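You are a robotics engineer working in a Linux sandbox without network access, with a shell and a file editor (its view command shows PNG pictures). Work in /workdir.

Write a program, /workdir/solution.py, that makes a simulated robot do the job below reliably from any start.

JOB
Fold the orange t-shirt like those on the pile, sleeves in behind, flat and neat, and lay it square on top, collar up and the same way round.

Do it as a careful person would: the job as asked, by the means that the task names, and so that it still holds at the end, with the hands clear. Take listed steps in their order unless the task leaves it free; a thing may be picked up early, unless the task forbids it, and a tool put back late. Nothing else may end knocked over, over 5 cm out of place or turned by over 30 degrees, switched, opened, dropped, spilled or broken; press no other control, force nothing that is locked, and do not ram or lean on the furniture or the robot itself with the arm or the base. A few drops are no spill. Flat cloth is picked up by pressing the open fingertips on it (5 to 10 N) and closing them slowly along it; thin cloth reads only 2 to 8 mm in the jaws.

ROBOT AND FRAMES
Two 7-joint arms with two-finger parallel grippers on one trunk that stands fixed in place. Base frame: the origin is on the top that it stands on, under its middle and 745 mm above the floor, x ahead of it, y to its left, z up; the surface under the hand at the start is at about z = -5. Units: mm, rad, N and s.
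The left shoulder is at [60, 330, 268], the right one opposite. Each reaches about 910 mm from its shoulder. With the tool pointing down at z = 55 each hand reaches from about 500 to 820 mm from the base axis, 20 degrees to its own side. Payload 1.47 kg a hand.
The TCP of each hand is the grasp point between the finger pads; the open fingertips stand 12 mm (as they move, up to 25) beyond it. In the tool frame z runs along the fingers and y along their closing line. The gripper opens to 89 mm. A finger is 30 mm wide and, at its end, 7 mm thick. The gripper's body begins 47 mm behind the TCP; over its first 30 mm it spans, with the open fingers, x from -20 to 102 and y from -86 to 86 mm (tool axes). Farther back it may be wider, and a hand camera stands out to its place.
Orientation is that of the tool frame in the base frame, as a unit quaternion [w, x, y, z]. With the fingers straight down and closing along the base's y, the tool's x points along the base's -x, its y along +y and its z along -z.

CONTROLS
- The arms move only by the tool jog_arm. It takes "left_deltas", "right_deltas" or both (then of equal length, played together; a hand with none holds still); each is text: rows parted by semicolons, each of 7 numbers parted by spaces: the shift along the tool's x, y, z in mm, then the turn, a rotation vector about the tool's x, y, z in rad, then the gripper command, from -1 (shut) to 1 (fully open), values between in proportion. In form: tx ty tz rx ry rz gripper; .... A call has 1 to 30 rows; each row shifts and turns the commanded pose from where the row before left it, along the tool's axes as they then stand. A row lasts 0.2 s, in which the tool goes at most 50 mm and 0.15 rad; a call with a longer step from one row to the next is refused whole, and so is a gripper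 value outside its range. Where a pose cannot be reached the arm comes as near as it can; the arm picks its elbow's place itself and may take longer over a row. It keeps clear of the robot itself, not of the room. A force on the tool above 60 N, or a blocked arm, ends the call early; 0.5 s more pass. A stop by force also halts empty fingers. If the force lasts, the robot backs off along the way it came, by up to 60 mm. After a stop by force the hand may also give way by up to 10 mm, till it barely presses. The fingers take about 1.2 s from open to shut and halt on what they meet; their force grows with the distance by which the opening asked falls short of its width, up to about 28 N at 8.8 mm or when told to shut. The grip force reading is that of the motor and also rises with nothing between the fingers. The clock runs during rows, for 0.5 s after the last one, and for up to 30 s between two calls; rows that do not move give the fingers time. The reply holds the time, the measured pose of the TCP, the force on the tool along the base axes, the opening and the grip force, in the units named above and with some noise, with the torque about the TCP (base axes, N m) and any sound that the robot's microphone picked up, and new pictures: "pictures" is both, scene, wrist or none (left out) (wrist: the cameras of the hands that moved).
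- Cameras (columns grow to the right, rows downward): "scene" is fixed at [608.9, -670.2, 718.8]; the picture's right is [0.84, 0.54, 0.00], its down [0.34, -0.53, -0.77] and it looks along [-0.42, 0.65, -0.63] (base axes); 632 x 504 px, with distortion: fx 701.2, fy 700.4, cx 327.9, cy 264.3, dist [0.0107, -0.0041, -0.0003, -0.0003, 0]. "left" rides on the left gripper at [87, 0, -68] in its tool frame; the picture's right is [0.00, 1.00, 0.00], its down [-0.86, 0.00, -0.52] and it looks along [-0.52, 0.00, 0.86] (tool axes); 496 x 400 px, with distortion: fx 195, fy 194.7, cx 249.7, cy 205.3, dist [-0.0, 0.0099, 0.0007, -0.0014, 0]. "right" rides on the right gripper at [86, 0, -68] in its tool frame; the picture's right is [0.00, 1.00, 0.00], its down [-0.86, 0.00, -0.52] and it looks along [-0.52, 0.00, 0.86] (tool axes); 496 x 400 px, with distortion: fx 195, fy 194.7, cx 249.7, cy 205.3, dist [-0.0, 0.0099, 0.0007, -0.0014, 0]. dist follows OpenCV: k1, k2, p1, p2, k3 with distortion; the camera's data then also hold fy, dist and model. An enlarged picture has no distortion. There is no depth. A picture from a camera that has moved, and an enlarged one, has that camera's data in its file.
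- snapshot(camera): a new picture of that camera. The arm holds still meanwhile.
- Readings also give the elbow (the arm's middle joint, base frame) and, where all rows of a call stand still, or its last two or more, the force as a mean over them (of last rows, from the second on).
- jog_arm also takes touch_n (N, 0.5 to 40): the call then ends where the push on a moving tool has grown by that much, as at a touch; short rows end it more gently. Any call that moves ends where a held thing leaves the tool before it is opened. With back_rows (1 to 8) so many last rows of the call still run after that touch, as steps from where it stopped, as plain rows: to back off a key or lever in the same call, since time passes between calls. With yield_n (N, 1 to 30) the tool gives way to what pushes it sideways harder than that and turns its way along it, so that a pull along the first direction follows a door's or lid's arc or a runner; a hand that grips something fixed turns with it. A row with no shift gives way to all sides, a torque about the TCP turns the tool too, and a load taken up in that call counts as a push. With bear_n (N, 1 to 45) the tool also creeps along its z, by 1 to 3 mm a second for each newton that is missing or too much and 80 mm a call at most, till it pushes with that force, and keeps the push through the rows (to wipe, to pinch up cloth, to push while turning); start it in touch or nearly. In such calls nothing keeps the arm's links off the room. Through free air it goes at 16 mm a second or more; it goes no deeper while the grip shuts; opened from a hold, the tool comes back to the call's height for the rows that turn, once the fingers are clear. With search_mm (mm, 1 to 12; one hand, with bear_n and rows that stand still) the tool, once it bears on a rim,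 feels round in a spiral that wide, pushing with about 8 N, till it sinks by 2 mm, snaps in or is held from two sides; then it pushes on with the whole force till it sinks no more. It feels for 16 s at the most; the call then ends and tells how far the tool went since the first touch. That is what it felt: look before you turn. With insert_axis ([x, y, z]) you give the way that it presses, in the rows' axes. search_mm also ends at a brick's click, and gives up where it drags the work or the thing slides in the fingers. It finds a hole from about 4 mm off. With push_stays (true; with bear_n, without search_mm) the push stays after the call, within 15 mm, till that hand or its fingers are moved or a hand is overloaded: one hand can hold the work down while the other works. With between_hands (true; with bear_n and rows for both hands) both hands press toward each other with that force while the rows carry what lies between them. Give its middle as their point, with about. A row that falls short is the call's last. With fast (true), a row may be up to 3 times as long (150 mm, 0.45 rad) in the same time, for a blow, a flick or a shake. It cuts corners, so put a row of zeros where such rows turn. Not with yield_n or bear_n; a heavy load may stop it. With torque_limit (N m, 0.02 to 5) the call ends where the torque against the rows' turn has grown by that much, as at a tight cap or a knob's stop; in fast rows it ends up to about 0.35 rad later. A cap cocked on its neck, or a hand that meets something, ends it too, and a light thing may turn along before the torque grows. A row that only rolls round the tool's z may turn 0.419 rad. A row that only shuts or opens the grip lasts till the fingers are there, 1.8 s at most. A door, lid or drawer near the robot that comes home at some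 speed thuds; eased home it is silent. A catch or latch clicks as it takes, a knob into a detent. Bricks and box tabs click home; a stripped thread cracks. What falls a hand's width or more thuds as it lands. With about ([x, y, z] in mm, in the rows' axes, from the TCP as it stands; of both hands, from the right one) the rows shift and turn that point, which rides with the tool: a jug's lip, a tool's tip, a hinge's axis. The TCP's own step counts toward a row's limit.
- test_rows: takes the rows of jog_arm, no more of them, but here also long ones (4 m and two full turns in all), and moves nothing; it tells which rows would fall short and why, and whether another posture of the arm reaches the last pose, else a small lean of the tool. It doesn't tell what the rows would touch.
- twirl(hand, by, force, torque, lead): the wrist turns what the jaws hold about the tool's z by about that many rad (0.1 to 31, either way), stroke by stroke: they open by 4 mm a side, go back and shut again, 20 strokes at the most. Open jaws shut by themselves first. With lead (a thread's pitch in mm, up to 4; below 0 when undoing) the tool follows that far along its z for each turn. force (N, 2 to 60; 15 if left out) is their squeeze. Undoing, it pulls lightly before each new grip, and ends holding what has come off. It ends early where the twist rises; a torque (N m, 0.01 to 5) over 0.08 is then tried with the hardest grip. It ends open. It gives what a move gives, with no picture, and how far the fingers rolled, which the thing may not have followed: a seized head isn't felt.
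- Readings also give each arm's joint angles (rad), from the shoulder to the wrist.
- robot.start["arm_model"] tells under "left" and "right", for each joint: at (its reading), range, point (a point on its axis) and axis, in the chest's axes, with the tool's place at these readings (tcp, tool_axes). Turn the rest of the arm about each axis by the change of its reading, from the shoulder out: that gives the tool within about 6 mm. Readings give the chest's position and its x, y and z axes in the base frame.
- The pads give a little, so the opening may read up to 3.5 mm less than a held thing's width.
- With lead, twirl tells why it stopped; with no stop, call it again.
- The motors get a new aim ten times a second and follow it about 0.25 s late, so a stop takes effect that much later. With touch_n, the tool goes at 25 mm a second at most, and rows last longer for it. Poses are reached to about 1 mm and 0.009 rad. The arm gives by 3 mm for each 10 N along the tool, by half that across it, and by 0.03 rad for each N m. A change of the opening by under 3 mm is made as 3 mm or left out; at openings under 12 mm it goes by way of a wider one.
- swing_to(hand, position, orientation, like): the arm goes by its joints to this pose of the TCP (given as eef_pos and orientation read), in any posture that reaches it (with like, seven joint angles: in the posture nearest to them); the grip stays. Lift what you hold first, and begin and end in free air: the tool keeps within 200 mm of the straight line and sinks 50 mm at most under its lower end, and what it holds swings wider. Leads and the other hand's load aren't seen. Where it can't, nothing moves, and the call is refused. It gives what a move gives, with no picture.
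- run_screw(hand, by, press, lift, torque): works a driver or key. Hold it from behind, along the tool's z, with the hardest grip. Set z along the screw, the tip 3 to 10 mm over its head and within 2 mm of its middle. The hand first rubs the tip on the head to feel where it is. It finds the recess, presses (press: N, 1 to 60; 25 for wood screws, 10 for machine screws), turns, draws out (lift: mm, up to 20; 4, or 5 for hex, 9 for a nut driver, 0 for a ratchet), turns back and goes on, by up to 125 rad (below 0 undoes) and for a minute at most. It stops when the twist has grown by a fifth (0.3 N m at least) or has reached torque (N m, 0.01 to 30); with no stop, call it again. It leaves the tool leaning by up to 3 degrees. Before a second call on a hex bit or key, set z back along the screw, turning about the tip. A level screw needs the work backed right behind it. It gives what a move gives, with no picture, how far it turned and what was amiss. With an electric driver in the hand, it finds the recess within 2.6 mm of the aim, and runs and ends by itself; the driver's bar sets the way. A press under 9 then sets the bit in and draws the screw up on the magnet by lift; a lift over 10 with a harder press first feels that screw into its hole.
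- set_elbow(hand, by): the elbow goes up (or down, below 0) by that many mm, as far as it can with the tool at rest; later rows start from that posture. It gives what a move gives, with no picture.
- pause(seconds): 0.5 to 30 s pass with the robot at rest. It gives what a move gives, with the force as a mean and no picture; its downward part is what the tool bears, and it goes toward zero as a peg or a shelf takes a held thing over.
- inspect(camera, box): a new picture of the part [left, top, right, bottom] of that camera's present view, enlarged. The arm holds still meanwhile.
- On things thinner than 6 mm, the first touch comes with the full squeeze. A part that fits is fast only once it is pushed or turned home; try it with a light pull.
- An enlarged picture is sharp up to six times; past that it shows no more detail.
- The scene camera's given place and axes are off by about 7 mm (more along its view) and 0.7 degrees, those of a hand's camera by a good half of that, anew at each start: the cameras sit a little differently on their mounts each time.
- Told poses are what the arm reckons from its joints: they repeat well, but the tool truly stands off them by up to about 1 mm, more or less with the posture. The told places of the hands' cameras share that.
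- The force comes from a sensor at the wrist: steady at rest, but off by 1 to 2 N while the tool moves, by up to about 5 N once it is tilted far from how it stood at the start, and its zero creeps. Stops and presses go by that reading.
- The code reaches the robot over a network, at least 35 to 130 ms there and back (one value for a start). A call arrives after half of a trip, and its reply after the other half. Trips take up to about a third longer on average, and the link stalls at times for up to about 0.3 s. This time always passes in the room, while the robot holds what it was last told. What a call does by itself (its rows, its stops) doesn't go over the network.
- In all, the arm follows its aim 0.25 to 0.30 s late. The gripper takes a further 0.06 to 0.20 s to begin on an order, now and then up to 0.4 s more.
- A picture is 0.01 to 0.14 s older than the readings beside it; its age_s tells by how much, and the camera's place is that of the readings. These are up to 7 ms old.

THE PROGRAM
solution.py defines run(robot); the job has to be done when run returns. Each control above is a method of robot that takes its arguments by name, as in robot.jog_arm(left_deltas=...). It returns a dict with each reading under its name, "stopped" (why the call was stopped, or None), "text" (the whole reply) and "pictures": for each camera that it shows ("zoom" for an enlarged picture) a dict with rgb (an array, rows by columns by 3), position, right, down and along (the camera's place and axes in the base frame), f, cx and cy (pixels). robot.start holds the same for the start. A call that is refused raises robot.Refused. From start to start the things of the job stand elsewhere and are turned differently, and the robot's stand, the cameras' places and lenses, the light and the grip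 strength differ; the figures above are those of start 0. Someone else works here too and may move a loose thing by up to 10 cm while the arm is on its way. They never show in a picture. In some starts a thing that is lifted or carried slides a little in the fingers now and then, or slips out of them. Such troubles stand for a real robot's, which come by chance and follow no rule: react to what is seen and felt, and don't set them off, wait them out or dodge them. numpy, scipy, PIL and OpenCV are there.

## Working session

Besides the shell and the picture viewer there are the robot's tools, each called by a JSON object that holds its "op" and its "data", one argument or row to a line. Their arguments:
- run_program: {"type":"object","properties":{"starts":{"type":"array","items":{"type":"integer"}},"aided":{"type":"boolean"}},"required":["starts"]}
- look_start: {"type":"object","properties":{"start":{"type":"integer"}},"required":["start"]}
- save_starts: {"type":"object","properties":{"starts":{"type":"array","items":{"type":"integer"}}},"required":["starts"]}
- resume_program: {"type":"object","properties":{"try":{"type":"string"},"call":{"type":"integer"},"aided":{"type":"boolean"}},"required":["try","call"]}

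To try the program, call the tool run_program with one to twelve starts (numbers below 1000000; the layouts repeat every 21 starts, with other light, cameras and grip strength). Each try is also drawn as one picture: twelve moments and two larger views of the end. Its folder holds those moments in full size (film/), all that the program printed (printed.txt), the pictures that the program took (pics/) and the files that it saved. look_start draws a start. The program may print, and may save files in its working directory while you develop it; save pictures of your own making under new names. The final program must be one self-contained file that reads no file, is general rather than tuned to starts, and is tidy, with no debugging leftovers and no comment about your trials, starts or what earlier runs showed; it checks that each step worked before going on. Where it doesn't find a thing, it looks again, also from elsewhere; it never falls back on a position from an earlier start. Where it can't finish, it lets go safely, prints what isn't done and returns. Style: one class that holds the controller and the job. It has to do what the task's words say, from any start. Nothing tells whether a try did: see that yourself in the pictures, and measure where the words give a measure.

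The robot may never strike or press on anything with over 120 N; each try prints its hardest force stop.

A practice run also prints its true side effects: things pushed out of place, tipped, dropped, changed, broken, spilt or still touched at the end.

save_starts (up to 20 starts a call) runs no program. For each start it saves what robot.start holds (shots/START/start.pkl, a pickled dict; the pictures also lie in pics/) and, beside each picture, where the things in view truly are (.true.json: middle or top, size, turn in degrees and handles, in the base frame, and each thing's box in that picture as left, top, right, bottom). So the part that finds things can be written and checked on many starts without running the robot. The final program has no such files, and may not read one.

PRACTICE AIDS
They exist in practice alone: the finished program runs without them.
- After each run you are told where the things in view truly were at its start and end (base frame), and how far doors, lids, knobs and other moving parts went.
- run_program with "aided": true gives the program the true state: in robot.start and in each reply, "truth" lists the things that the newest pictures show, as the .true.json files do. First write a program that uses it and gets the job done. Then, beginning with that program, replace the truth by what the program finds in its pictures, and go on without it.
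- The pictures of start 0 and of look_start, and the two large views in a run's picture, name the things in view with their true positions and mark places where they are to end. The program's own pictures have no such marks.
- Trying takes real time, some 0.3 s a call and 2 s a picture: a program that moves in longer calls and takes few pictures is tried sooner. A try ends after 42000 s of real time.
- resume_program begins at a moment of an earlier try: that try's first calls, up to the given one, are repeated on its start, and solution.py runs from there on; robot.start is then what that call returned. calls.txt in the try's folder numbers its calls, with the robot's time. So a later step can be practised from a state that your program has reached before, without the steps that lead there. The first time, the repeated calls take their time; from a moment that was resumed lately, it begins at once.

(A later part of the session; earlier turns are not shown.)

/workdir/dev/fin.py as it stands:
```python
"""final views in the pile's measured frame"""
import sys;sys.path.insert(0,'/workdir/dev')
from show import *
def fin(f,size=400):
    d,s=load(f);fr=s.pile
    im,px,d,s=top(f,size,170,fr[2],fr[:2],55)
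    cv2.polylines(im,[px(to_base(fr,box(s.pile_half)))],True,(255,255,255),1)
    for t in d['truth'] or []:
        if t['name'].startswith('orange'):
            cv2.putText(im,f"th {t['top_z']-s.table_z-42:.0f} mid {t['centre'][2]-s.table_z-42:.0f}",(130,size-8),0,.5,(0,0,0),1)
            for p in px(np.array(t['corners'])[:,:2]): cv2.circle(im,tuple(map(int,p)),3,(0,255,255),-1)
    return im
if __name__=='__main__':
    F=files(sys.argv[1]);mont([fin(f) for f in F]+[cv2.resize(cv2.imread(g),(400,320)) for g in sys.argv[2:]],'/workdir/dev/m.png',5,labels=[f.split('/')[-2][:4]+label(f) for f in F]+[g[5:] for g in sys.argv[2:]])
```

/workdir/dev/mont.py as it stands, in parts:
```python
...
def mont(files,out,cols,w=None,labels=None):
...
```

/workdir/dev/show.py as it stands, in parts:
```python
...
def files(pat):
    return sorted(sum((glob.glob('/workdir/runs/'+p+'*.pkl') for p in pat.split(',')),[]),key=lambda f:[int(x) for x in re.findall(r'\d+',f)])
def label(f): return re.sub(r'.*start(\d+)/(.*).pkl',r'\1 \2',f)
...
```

{"op": "run_program", "data": {
  "starts": [63015,63002,63014,63011,63016,63012,63019,63018,63006,63005,63000,63017]
}}

```text
start 63015: the program ran to its end; ended at 444 s after 130 calls; force stops 0; side effects: none; picture: runs/080_start63015/film.png
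truly, at the start (base frame, mm): orange t-shirt middle [113.0, -155.0, 25.0], its own corners (two of the hem, then the upper outer ends) [[129.0, -144.0, 1.0], [62.0, -141.0, 1.0], [20.0, -140.0, 5.0], [211.0, -139.0, 1.0]], the middle of its top edge [16.0, -94.0, 1.0], 24% lying open; folded blue t-shirt middle [443.0, -270.0, 31.0], turned -24.0 degrees; folded green t-shirt middle [443.0, -259.0, 10.0], turned -26.0 degrees
truly, at the end (base frame, mm): orange t-shirt middle [436.0, -285.0, 53.0], its own corners (two of the hem, then the upper outer ends) [[452.0, -221.0, 51.0], [499.0, -223.0, 49.0], [410.0, -241.0, 69.0], [441.0, -242.0, 50.0]], the middle of its top edge [481.0, -177.0, 43.0], 28% lying open
The orange shirt lies folded on the pile.

start 63002: the program ran to its end; ended at 427 s after 127 calls; force stops 0; side effects: none; picture: runs/080_start63002/film.png
truly, at the start (base frame, mm): orange t-shirt middle [212.0, -137.0, 17.0], its own corners (two of the hem, then the upper outer ends) [[229.0, -130.0, -7.0], [166.0, -110.0, -7.0], [125.0, -97.0, -3.0], [310.0, -148.0, -8.0]], the middle of its top edge [135.0, -51.0, -7.0], 24% lying open; folded blue t-shirt middle [429.0, -592.0, 22.0], turned -36.0 degrees; folded green t-shirt middle [428.0, -575.0, 1.0], turned -38.0 degrees
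truly, at the end (base frame, mm): orange t-shirt middle [413.0, -612.0, 46.0], its own corners (two of the hem, then the upper outer ends) [[441.0, -557.0, 36.0], [493.0, -578.0, 37.0], [392.0, -586.0, 54.0], [426.0, -554.0, 57.0]], the middle of its top edge [480.0, -527.0, 35.0], 26% lying open
The orange shirt lies folded on the pile.

start 63014: the program ran to its end; ended at 506 s after 142 calls; force stops 0; side effects: none; picture: runs/080_start63014/film.png
truly, at the start (base frame, mm): orange t-shirt middle [163.0, 78.0, 18.0], its own corners (two of the hem, then the upper outer ends) [[145.0, 81.0, -6.0], [190.0, 32.0, -6.0], [219.0, 1.0, -2.0], [83.0, 135.0, -7.0]], the middle of its top edge [189.0, -34.0, -6.0], 24% lying open; folded blue t-shirt middle [394.0, 403.0, 24.0], turned 75.0 degrees; folded green t-shirt middle [380.0, 398.0, 3.0], turned 72.0 degrees
truly, at the end (base frame, mm): orange t-shirt middle [408.0, 401.0, 47.0], its own corners (two of the hem, then the upper outer ends) [[345.0, 415.0, 38.0], [349.0, 450.0, 37.0], [432.0, 418.0, 39.0], [352.0, 408.0, 54.0]], the middle of its top edge [300.0, 424.0, 36.0], 27% lying open
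Trouble in free_hem: there is no free way for the arms.
The orange shirt lies folded on the pile.

start 63011: the program ran to its end; ended at 382 s after 115 calls; force stops 0; side effects: none; picture: runs/080_start63011/film.png
truly, at the start (base frame, mm): orange t-shirt middle [267.0, 179.0, 24.0], its own corners (two of the hem, then the upper outer ends) [[250.0, 187.0, -1.0], [279.0, 127.0, -1.0], [298.0, 89.0, 3.0], [207.0, 257.0, -1.0]], the middle of its top edge [258.0, 64.0, -1.0], 24% lying open; folded blue t-shirt middle [349.0, 539.0, 29.0], turned 96.0 degrees; folded green t-shirt middle [338.0, 530.0, 8.0], turned 94.0 degrees
truly, at the end (base frame, mm): orange t-shirt middle [363.0, 540.0, 52.0], its own corners (two of the hem, then the upper outer ends) [[315.0, 538.0, 46.0], [293.0, 565.0, 47.0], [315.0, 508.0, 53.0], [346.0, 517.0, 49.0]], the middle of its top edge [255.0, 531.0, 41.0], 27% lying open
The orange shirt lies folded on the pile.

start 63016: the program ran to its end; ended at 443 s after 127 calls; force stops 0; side effects: none; picture: runs/080_start63016/film.png
truly, at the start (base frame, mm): orange t-shirt middle [177.0, -138.0, 20.0], its own corners (two of the hem, then the upper outer ends) [[194.0, -145.0, -5.0], [162.0, -86.0, -4.0], [141.0, -50.0, 0.0], [241.0, -213.0, -5.0]], the middle of its top edge [180.0, -23.0, -4.0], 24% lying open; folded blue t-shirt middle [62.0, -570.0, 25.0], turned -103.0 degrees; folded green t-shirt middle [72.0, -572.0, 4.0], turned -106.0 degrees
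truly, at the end (base frame, mm): orange t-shirt middle [51.0, -558.0, 48.0], its own corners (two of the hem, then the upper outer ends) [[135.0, -562.0, 50.0], [123.0, -622.0, 40.0], [89.0, -514.0, 50.0], [31.0, -550.0, 45.0]], the middle of its top edge [170.0, -581.0, 41.0], 27% lying open
The orange shirt lies folded on the pile.

start 63012: the program ran to its end; ended at 533 s after 147 calls; force stops 0; side effects: none; picture: runs/080_start63012/film.png
truly, at the start (base frame, mm): orange t-shirt middle [254.0, -238.0, 23.0], its own corners (two of the hem, then the upper outer ends) [[236.0, -244.0, -2.0], [299.0, -267.0, -2.0], [339.0, -281.0, 2.0], [156.0, -223.0, -2.0]], the middle of its top edge [327.0, -327.0, -1.0], 24% lying open; folded blue t-shirt middle [238.0, 121.0, 28.0], turned 92.0 degrees; folded green t-shirt middle [226.0, 115.0, 7.0], turned 89.0 degrees
truly, at the end (base frame, mm): orange t-shirt middle [259.0, 127.0, 50.0], its own corners (two of the hem, then the upper outer ends) [[181.0, 35.0, 49.0], [184.0, 147.0, 47.0], [221.0, 73.0, 64.0], [271.0, 53.0, 55.0]], the middle of its top edge [152.0, 115.0, 40.0], 27% lying open
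The orange shirt lies folded on the pile.

start 63019: the program ran to its end; ended at 543 s after 145 calls; force stops 0; side effects: none; picture: runs/080_start63019/film.png
truly, at the start (base frame, mm): orange t-shirt middle [222.0, -180.0, 21.0], its own corners (two of the hem, then the upper outer ends) [[204.0, -173.0, -3.0], [236.0, -232.0, -3.0], [256.0, -269.0, 1.0], [159.0, -104.0, -3.0]], the middle of its top edge [217.0, -295.0, -3.0], 24% lying open; folded blue t-shirt middle [286.0, 157.0, 27.0], turned 116.0 degrees; folded green t-shirt middle [280.0, 152.0, 6.0], turned 114.0 degrees
truly, at the end (base frame, mm): orange t-shirt middle [315.0, 173.0, 49.0], its own corners (two of the hem, then the upper outer ends) [[270.0, 100.0, 42.0], [237.0, 174.0, 41.0], [293.0, 133.0, 45.0], [366.0, 183.0, 43.0]], the middle of its top edge [200.0, 108.0, 41.0], 30% lying open
The orange shirt lies folded on the pile.

start 63018: the program ran to its end; ended at 1493 s after 409 calls; force stops 0; side effects: none; picture: runs/080_start63018/film.png
truly, at the start (base frame, mm): orange t-shirt middle [292.0, 271.0, 16.0], its own corners (two of the hem, then the upper outer ends) [[311.0, 272.0, -8.0], [258.0, 312.0, -8.0], [224.0, 337.0, -4.0], [381.0, 229.0, -9.0]], the middle of its top edge [248.0, 377.0, -8.0], 24% lying open; folded blue t-shirt middle [178.0, -85.0, 22.0], turned -98.0 degrees; folded green t-shirt middle [189.0, -83.0, 0.0], turned -101.0 degrees
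truly, at the end (base frame, mm): orange t-shirt middle [498.0, 122.0, 0.0], its own corners (two of the hem, then the upper outer ends) [[322.0, -44.0, 1.0], [346.0, 209.0, -8.0], [653.0, 166.0, -3.0], [430.0, 30.0, 2.0]], the middle of its top edge [594.0, 213.0, 29.0], 57% lying open
Trouble in shift: the arms have no room for the next step.
Trouble in shift: the arms have no room for the next step.
Trouble in shift: the arms have no room for the next step.
Trouble in shift: the arms have no room for the next step.
Trouble in shift: the arms have no room for the next step.
Trouble in fold_and_stack: the folded shirt does not come to lie square on the pile.
Trouble in shift: stopped in row 21 (right hand): the arm was blocked (forearm on something outside); the commanded pose is now the measured one.
Trouble in shift: stopped in row 21 (right hand): the arm was blocked (forearm on something outside); the commanded pose is now the measured one.
Trouble in shift: stopped in row 15 (right hand): the arm was blocked (forearm on something outside); the commanded pose is now the measured one.
Trouble in fold_and_stack: the folded shirt is out of shape.
failed: TimeoutError('dev limit')

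start 63006: the program ran to its end; ended at 428 s after 125 calls; force stops 0; side effects: none; picture: runs/080_start63006/film.png
truly, at the start (base frame, mm): orange t-shirt middle [204.0, -148.0, 21.0], its own corners (two of the hem, then the upper outer ends) [[217.0, -134.0, -3.0], [151.0, -144.0, -3.0], [109.0, -151.0, 1.0], [297.0, -114.0, -3.0]], the middle of its top edge [97.0, -106.0, -3.0], 24% lying open; folded blue t-shirt middle [487.0, -557.0, 27.0], turned -73.0 degrees; folded green t-shirt middle [491.0, -547.0, 6.0], turned -76.0 degrees
truly, at the end (base frame, mm): orange t-shirt middle [471.0, -556.0, 49.0], its own corners (two of the hem, then the upper outer ends) [[540.0, -527.0, 43.0], [550.0, -573.0, 43.0], [483.0, -492.0, 59.0], [527.0, -607.0, 52.0]], the middle of its top edge [572.0, -518.0, 41.0], 25% lying open
The orange shirt lies folded on the pile.

start 63005: the program ran to its end; ended at 436 s after 122 calls; force stops 0; side effects: none; picture: runs/080_start63005/film.png
truly, at the start (base frame, mm): orange t-shirt middle [176.0, 55.0, 25.0], its own corners (two of the hem, then the upper outer ends) [[163.0, 69.0, 0.0], [165.0, 3.0, 0.0], [167.0, -39.0, 4.0], [153.0, 151.0, 0.0]], the middle of its top edge [121.0, -46.0, 0.0], 24% lying open; folded blue t-shirt middle [474.0, 326.0, 30.0], turned 53.0 degrees; folded green t-shirt middle [458.0, 326.0, 9.0], turned 50.0 degrees
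truly, at the end (base frame, mm): orange t-shirt middle [491.0, 316.0, 52.0], its own corners (two of the hem, then the upper outer ends) [[427.0, 350.0, 49.0], [434.0, 383.0, 51.0], [470.0, 318.0, 55.0], [485.0, 344.0, 46.0]], the middle of its top edge [390.0, 371.0, 42.0], 28% lying open
The orange shirt lies folded on the pile.

start 63000: the program ran to its end; ended at 423 s after 123 calls; force stops 0; side effects: none; picture: runs/080_start63000/film.png
truly, at the start (base frame, mm): orange t-shirt middle [255.0, -180.0, 21.0], its own corners (two of the hem, then the upper outer ends) [[271.0, -169.0, -3.0], [204.0, -164.0, -3.0], [162.0, -161.0, 1.0], [353.0, -169.0, -4.0]], the middle of its top edge [161.0, -114.0, -3.0], 24% lying open; folded blue t-shirt middle [241.0, -515.0, 27.0], turned -67.0 degrees; folded green t-shirt middle [249.0, -501.0, 5.0], turned -70.0 degrees
truly, at the end (base frame, mm): orange t-shirt middle [222.0, -525.0, 50.0], its own corners (two of the hem, then the upper outer ends) [[279.0, -494.0, 40.0], [289.0, -519.0, 47.0], [252.0, -468.0, 54.0], [263.0, -545.0, 48.0]], the middle of its top edge [325.0, -476.0, 39.0], 26% lying open
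The orange shirt lies folded on the pile.

start 63017: the program ran to its end; ended at 513 s after 143 calls; force stops 0; side effects: none; picture: runs/080_start63017/film.png
truly, at the start (base frame, mm): orange t-shirt middle [279.0, -84.0, 17.0], its own corners (two of the hem, then the upper outer ends) [[297.0, -78.0, -7.0], [235.0, -53.0, -7.0], [196.0, -37.0, -3.0], [376.0, -102.0, -7.0]], the middle of its top edge [209.0, 8.0, -7.0], 24% lying open; folded blue t-shirt middle [369.0, -346.0, 23.0], turned -97.0 degrees; folded green t-shirt middle [378.0, -342.0, 2.0], turned -99.0 degrees
truly, at the end (base frame, mm): orange t-shirt middle [354.0, -353.0, 46.0], its own corners (two of the hem, then the upper outer ends) [[417.0, -340.0, 37.0], [423.0, -383.0, 38.0], [340.0, -377.0, 43.0], [419.0, -329.0, 58.0]], the middle of its top edge [475.0, -375.0, 35.0], 28% lying open
The orange shirt lies folded on the pile.
```

```bash
cd /workdir; cat > dev/last.py <<'E'
import sys;sys.path.insert(0,'/workdir/dev')
from fin import *
F=[files(r[14:]+'/*see_packet')[-1] for r in sorted(glob.glob('/workdir/runs/'+sys.argv[1])) if files(r[14:]+'/*see_packet')]
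mont([fin(f,450) for f in F],'/workdir/dev/m.png',4,labels=[label(f) for f in F])
E
python3 dev/last.py '080*'; grep -E "WALLS|SITE|HOLD|LOOK|TROUBLE|PACKET|SLID|STOP|TIGHT" runs/080_start63018/log.txt | cut -c1-330 | head -120
```

```text
#5 [19s t=14.4] WALLS [(-0.2, 712)]
#9 [34s t=28.0]   move<touch<get_ready STOP stopped in row 24 (right hand): the force on the tool changed by as much as was asked; the commanded pose now lies on the row's line, as far along as the tool got 416 492 470 o=88.9 F=0 0 -0 q=-0.4 -0.2 -0.0 1.5 -0.0 1.8 -2.5 | 450 1 15 o=0.0 F=-0 -0 1 q=0.7 0.5 -0.0 2.1 0.0 0.6 0.7
#10 [42s t=29.3] WALLS [(-0.2, 713)]
#13 [56s t=39.7]   move<touch<get_ready STOP stopped in row 20 (right hand): the force on the tool changed by as much as was asked; the commanded pose now lies on the row's line, as far along as the tool got 416 492 470 o=88.9 F=0 0 -0 q=-0.4 -0.2 -0.0 1.5 -0.0 1.8 -2.5 | 178 -83 53 o=0.0 F=-1 -2 3 q=2.0 -0.5 -1.0 2.9 -0.7 0.6 1
#17 [66s t=None] LOOK 01_see_pile z=-10.0 None
#17 [240s t=None] SITE folding_site cost=210 [612.69 281.08   3.45] 98s
#17 [323s t=None] SITE folding_site cost=212 [505.79 -84.77   2.12] 83s
#19 [349s t=None] LOOK 02_spread z=-10.0 None
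#19 [421s t=None] SITE staging_site cost=17 [298.53 265.85   5.9 ] 72s
#19 [427s t=None] SITE trail_out cost=2 [ 390.   -180.      1.18] 6s
#19 [427s t=None] HOLD room=28 cost=0 1:[406.0, 222.0] yaw=-0.4 tilt=0.00,0.00 j3=0.0
#29 [915s t=None] LOOK 03_trail_out z=-10.0 None
#29 [915s t=None] HOLD room=31 cost=0 0:[577.0, 237.0] yaw=1.3 tilt=0.00,0.00 j3=0.0 1:[459.0, -159.0] yaw=1.3 tilt=0.00,0.00 j3=0.0
#40 [1448s t=None] LOOK 04_free_hem z=-10.0 None
#40 [1474s t=None] SITE folding_site cost=175 [506.34 -55.97   2.09] 25s
#40 [1474s t=None] HOLD room=17 cost=11 0:[392.0, 416.0] yaw=-2.1 tilt=0.09,0.51 j3=-0.5 1:[258.0, 174.0] yaw=1.0 tilt=0.05,0.50 j3=0.3
#53 [1912s t=None] LOOK 05_turn_over z=-10.0 None
#53 [1914s t=None] HOLD room=22 cost=5 1:[370.0, -112.0] yaw=2.0 tilt=0.00,0.51 j3=0.0 0:[142.0, 141.0] yaw=-1.1 tilt=0.04,0.58 j3=-1.1
#64 [2077s t=None] LOOK 06_fold z=-10.0 None
#64 [2078s t=None] HOLD room=12 cost=14 1:[627.0, 30.0] yaw=2.1 tilt=0.01,0.54 j3=1.0 0:[504.0, 340.0] yaw=-1.1 tilt=0.07,0.55 j3=-0.7
#75 [2280s t=None] LOOK 07_fold z=-10.0 None
#75 [2281s t=None] HOLD room=15 cost=14 1:[234.0, 258.0] yaw=0.5 tilt=0.18,0.43 j3=-0.1 0:[365.0, 329.0] yaw=0.7 tilt=0.20,0.46 j3=0.0
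#86 [2539s t=None] LOOK 08_fold z=-10.0 None
#86 [2539s t=None] PACKET [263. 121.] -0.93 over [-15.  15.] jut 7 lack 17 edges [273. 160. 241.  72.]
#88 [2542s t=None] LOOK 09_see_pile z=-10.0 None
#88 [2546s t=None] HOLD room=8 cost=17 0:[522.0, 23.0] yaw=-1.1 tilt=0.42,0.41 j3=0.1 1:[395.0, -47.0] yaw=2.1 tilt=0.39,0.39 j3=0.8
#100 [3128s t=None] LOOK 10_see_packet z=-10.0 None
#100 [3129s t=None] HOLD room=13 cost=9 0:[182.0, -89.0] yaw=-0.1 tilt=0.08,0.08 j3=-0.0
#112 [3530s t=None] LOOK 11_see_packet z=-10.0 None
#112 [3530s t=None] PACKET [-3. -5.] -0.10 over [-2. 20.] jut 6 lack 13 edges [ -8.  10.  -1. -23.]
#112 [3541s t=None] HOLD room=-18 cost=195 0:[198.0, -18.0] yaw=-0.2 tilt=0.42,0.41 j3=0.0 1:[161.0, -171.0] yaw=-0.2 tilt=0.23,0.27 j3=0.1
#112 [3541s t=None] TROUBLE shift: the arms have no room for the next step
#115 [3551s t=None] LOOK 12_see_packet z=-10.0 None
#115 [3552s t=None] HOLD room=13 cost=9 0:[181.0, -88.0] yaw=-0.1 tilt=0.09,0.09 j3=-0.1
#126 [3772s t=None] LOOK 13_see_packet z=-10.0 None
#126 [3772s t=None] PACKET [-2. -5.] -0.12 over [-1. 21.] jut 5 lack 12 edges [ -8.  10.  -2. -24.]
#126 [3781s t=None] HOLD room=-19 cost=201 0:[200.0, -18.0] yaw=-0.2 tilt=0.42,0.41 j3=0.0 1:[161.0, -172.0] yaw=-0.2 tilt=0.23,0.27 j3=-0.0
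#126 [3781s t=None] TROUBLE shift: the arms have no room for the next step
#130 [3791s t=None] LOOK 14_see_packet z=-10.0 None
#130 [3792s t=None] HOLD room=14 cost=9 0:[181.0, -89.0] yaw=-0.1 tilt=0.09,0.09 j3=-0.1
#142 [4022s t=None] LOOK 15_see_packet z=-10.0 None
#142 [4022s t=None] PACKET [-3. -4.] -0.12 over [-0. 21.] jut 6 lack 12 edges [ -8.  11.  -3. -24.]
#142 [4030s t=None] HOLD room=-19 cost=204 0:[200.0, -18.0] yaw=-0.2 tilt=0.42,0.41 j3=-0.0 1:[161.0, -172.0] yaw=-0.2 tilt=0.23,0.27 j3=-0.1
#142 [4030s t=None] TROUBLE shift: the arms have no room for the next step
#146 [4039s t=None] LOOK 16_see_packet z=-10.0 None
#146 [4040s t=None] HOLD room=13 cost=9 0:[181.0, -89.0] yaw=-0.1 tilt=0.09,0.09 j3=-0.0
#159 [4217s t=None] LOOK 17_see_packet z=-10.0 None
#159 [4217s t=None] PACKET [-3. -4.] -0.12 over [ 1. 21.] jut 6 lack 12 edges [ -8.  12.  -3. -24.]
#159 [4225s t=None] HOLD room=-19 cost=205 0:[200.0, -18.0] yaw=-0.3 tilt=0.41,0.39 j3=0.0 1:[161.0, -172.0] yaw=-0.3 tilt=0.23,0.27 j3=-0.1
#159 [4225s t=None] TROUBLE shift: the arms have no room for the next step
#162 [4233s t=None] LOOK 18_see_packet z=-10.0 None
#162 [4234s t=None] HOLD room=14 cost=9 0:[182.0, -89.0] yaw=-0.1 tilt=0.09,0.09 j3=-0.0
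#175 [4412s t=None] LOOK 19_see_packet z=-10.0 None
#175 [4412s t=None] PACKET [-3. -4.] -0.12 over [ 3. 21.] jut 6 lack 13 edges [ -6.  12.  -3. -23.]
#175 [4420s t=None] HOLD room=-19 cost=202 0:[200.0, -16.0] yaw=-0.3 tilt=0.41,0.40 j3=-0.0 1:[160.0, -171.0] yaw=-0.3 tilt=0.23,0.27 j3=0.0
#175 [4420s t=None] TROUBLE shift: the arms have no room for the next step
#178 [4428s t=None] LOOK 20_see_packet z=-10.0 None
#178 [4429s t=None] HOLD room=14 cost=9 0:[182.0, -88.0] yaw=-0.1 tilt=0.10,0.10 j3=-0.1
#189 [4613s t=None] LOOK 21_see_packet z=-10.0 None
#189 [4613s t=None] PACKET [-2. -4.] -0.12 over [ 3. 22.] jut 6 lack 13 edges [ -6.  13.  -4. -24.]
#189 [4613s t=None] TROUBLE fold_and_stack: the folded shirt does not come to lie square on the pile
#191 [4632s t=624.5] SITE folding_site cost=183 [506.79 -82.77   2.1 ] 17s
#193 [4647s t=None] LOOK 22_spread z=-10.0 None
#193 [4663s t=None] SITE staging_site cost=19 [268.03 247.09   5.83] 16s
#193 [4672s t=None] SITE trail_out cost=28 [ 462.78 -127.99    1.4 ] 8s
#193 [4672s t=None] HOLD room=5 cost=22 1:[247.0, -211.0] yaw=2.1 tilt=0.29,0.29 j3=0.2
#196 [4702s t=674.7] TIGHT [190.  -5. 394.]
#198 [4765s t=680.7] TIGHT [190.  -3. 394.]
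#199 [4774s t=681.7] TIGHT [190.  -8. 394.]
#201 [4833s t=687.6] TIGHT [190.  -3. 394.]
#202 [4842s t=688.7] TIGHT [190. -12. 395.]
#209 [4986s t=None] LOOK 23_trail_out z=-10.0 None
#209 [4986s t=None] HOLD room=35 cost=0 0:[560.0, 292.0] yaw=1.6 tilt=0.00,0.00 j3=0.0 1:[571.0, -91.0] yaw=1.6 tilt=0.00,0.00 j3=0.0
#220 [5228s t=None] LOOK 24_free_hem z=-10.0 None
#220 [5244s t=None] SITE staging_site cost=26 [225.76 360.74   6.15] 16s
#220 [5244s t=None] HOLD room=25 cost=0 0:[629.0, 268.0] yaw=-2.7 tilt=0.00,0.00 j3=0.0 1:[303.0, 121.0] yaw=0.4 tilt=0.00,0.00 j3=0.0
#233 [5537s t=None] LOOK 25_free_hem z=-10.0 None
#233 [5553s t=None] SITE staging_site cost=29 [ 2.0823e+02  3.7545e+02 -2.0000e-02] 16s
#233 [5553s t=None] HOLD room=22 cost=1 0:[358.0, 211.0] yaw=-0.3 tilt=0.00,0.00 j3=0.0 1:[630.0, 129.0] yaw=2.9 tilt=0.00,0.00 j3=0.0
#245 [5842s t=None] LOOK 26_free_hem z=-10.0 None
#245 [5860s t=None] SITE staging_site cost=77 [ 1.7915e+02  2.0868e+02 -1.3000e-01] 18s
#245 [5862s t=None] HOLD room=6 cost=27 1:[641.0, 231.0] yaw=1.5 tilt=0.08,0.56 j3=-0.2 0:[668.0, 496.0] yaw=1.4 tilt=0.04,0.40 j3=0.7
#257 [6085s t=None] LOOK 27_turn_over z=-10.0 None
#257 [6108s t=None] SITE folding_site cost=189 [511.26 -53.44   2.17] 23s
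#257 [6110s t=None] HOLD room=2 cost=28 0:[200.0, 344.0] yaw=-1.7 tilt=0.04,0.51 j3=-0.5 1:[172.0, 72.0] yaw=1.5 tilt=0.02,0.49 j3=0.1
#271 [6347s t=None] LOOK 28_turn_over z=-10.0 None
#271 [6349s t=None] HOLD room=26 cost=5 1:[371.0, -123.0] yaw=2.2 tilt=0.01,0.54 j3=-0.3 0:[167.0, 120.0] yaw=-0.9 tilt=0.03,0.51 j3=-1.1
#282 [6434s t=None] LOOK 29_fold z=-10.0 None
#282 [6434s t=None] HOLD room=9 cost=20 1:[619.0, 58.0] yaw=2.2 tilt=0.00,0.38 j3=-0.7 0:[448.0, 353.0] yaw=-1.0 tilt=0.05,0.54 j3=-0.7
#293 [6545s t=None] LOOK 30_fold z=-10.0 None
#293 [6545s t=None] HOLD room=5 cost=24 1:[205.0, 235.0] yaw=0.6 tilt=0.23,0.48 j3=-0.1 0:[328.0, 316.0] yaw=0.7 tilt=0.16,0.42 j3=-0.2
#305 [6681s t=None] LOOK 31_fold z=-10.0 None
#305 [6681s t=None] PACKET [268. 124.] -0.81 over [ 1. 16.] jut 5 lack 9 edges [283. 175. 240.  83.]
#307 [6684s t=None] LOOK 32_see_pile z=-10.0 None
#307 [6688s t=None] HOLD room=3 cost=25 0:[521.0, 35.0] yaw=-0.9 tilt=0.40,0.33 j3=-0.0 1:[400.0, -54.0] yaw=2.2 tilt=0.38,0.26 j3=0.6
#313 [6865s t=1105.4]   move<shift STOP stopped in row 21 (right hand): the arm was blocked (forearm on something outside); the commanded pose is now the measured one 180 -22 142 o=8.4 F=0 -0 -0 q=0.8 -0.4 0.4 2.7 0.6 0.6 0.6 | 173 -139 141 o=7.3 F=0 0 -1 q=0.5 -1.1 0.5 3.0 0.6 1.1 -2.4
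#313 [6865s t=1105.4] TROUBLE shift: stopped in row 21 (right hand): the arm was blocked (forearm on something outside); the commanded pose is now the measured one
#321 [7040s t=None] LOOK 33_see_packet z=-10.0 None
#321 [7040s t=None] PACKET [270. 115.] -0.78 over [-11.  12.] jut 5 lack 12 edges [281. 158. 252.  82.]
#321 [7046s t=None] HOLD room=6 cost=25 0:[519.0, 24.0] yaw=-0.9 tilt=0.41,0.39 j3=0.3 1:[406.0, -63.0] yaw=2.2 tilt=0.35,0.17 j3=0.5
#327 [7192s t=1149.7]   move<shift STOP stopped in row 21 (right hand): the arm was blocked (forearm on something outside); the commanded pose is now the measured one 201 -25 142 o=8.8 F=0 -0 -1 q=0.5 -0.4 0.6 2.7 0.9 0.6 0.3 | 186 -133 142 o=7.3 F=0 -0 -1 q=0.6 -1.0 0.4 3.0 0.5 1.0 -2.4
#327 [7192s t=1149.7] TROUBLE shift: stopped in row 21 (right hand): the arm was blocked (forearm on something outside); the commanded pose is now the measured one
#335 [7402s t=None] LOOK 34_see_packet z=-10.0 None
#335 [7402s t=None] PACKET [271. 108.] -0.77 over [-18.  16.] jut 7 lack 16 edges [279. 148. 257.  77.]
#335 [7410s t=None] HOLD room=1 cost=27 0:[516.0, 15.0] yaw=-0.9 tilt=0.41,0.40 j3=0.2 1:[406.0, -71.0] yaw=-0.9 tilt=0.38,0.31 j3=-0.2
#341 [7580s t=1194.6]   move<shift STOP stopped in row 15 (right hand): the arm was blocked (forearm on something outside); the commanded pose is now the measured one 317 -10 143 o=8.8 F=0 -0 -1 q=0.4 -0.1 0.4 2.4 0.6 0.8 -0.1 | 268 -97 145 o=7.7 F=0 0 -0 q=1.0 -0.6 -0.3 2.9 -0.1 0.6 1.3
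#341 [7580s t=1194.6] TROUBLE shift: stopped in row 15 (right hand): the arm was blocked (forearm on something outside); the commanded pose is now the measured one
#348 [7759s t=None] LOOK 35_see_packet z=-10.0 None
#348 [7759s t=None] PACKET [270. 100.] -0.75 over [-23.  20.] jut 6 lack 17 edges [277. 140. 256.  72.]
#348 [7759s t=None] TROUBLE fold_and_stack: the folded shirt is out of shape
#350 [7779s t=1213.4] SITE folding_site cost=201 [509.36 -67.52   2.05] 18s
#352 [7793s t=None] LOOK 36_spread z=-10.0 None
#352 [7809s t=None] SITE staging_site cost=36 [226.5  258.73   6.09] 16s
#352 [7810s t=None] SITE trail_out cost=2 [ 420.   -180.      1.37] 1s
#352 [7810s t=None] HOLD room=27 cost=0 0:[474.0, 94.0] yaw=-1.7 tilt=0.00,0.00 j3=0.0
#361 [8067s t=None] LOOK 37_trail_out z=-10.0 None
#361 [8067s t=None] HOLD room=35 cost=0 0:[514.0, 264.0] yaw=1.5 tilt=0.00,0.00 j3=0.0 1:[493.0, -20.0] yaw=1.5 tilt=0.00,0.00 j3=0.0
#372 [8305s t=None] LOOK 38_free_hem z=-10.0 None
#372 [8325s t=None] SITE staging_site cost=62 [169.76 278.49   5.9 ] 20s
#372 [8326s t=None] HOLD room=22 cost=3 0:[535.0, 346.0] yaw=0.2 tilt=0.01,0.01 j3=-0.4 1:[255.0, 280.0] yaw=0.2 tilt=0.13,0.13 j3=0.0
```

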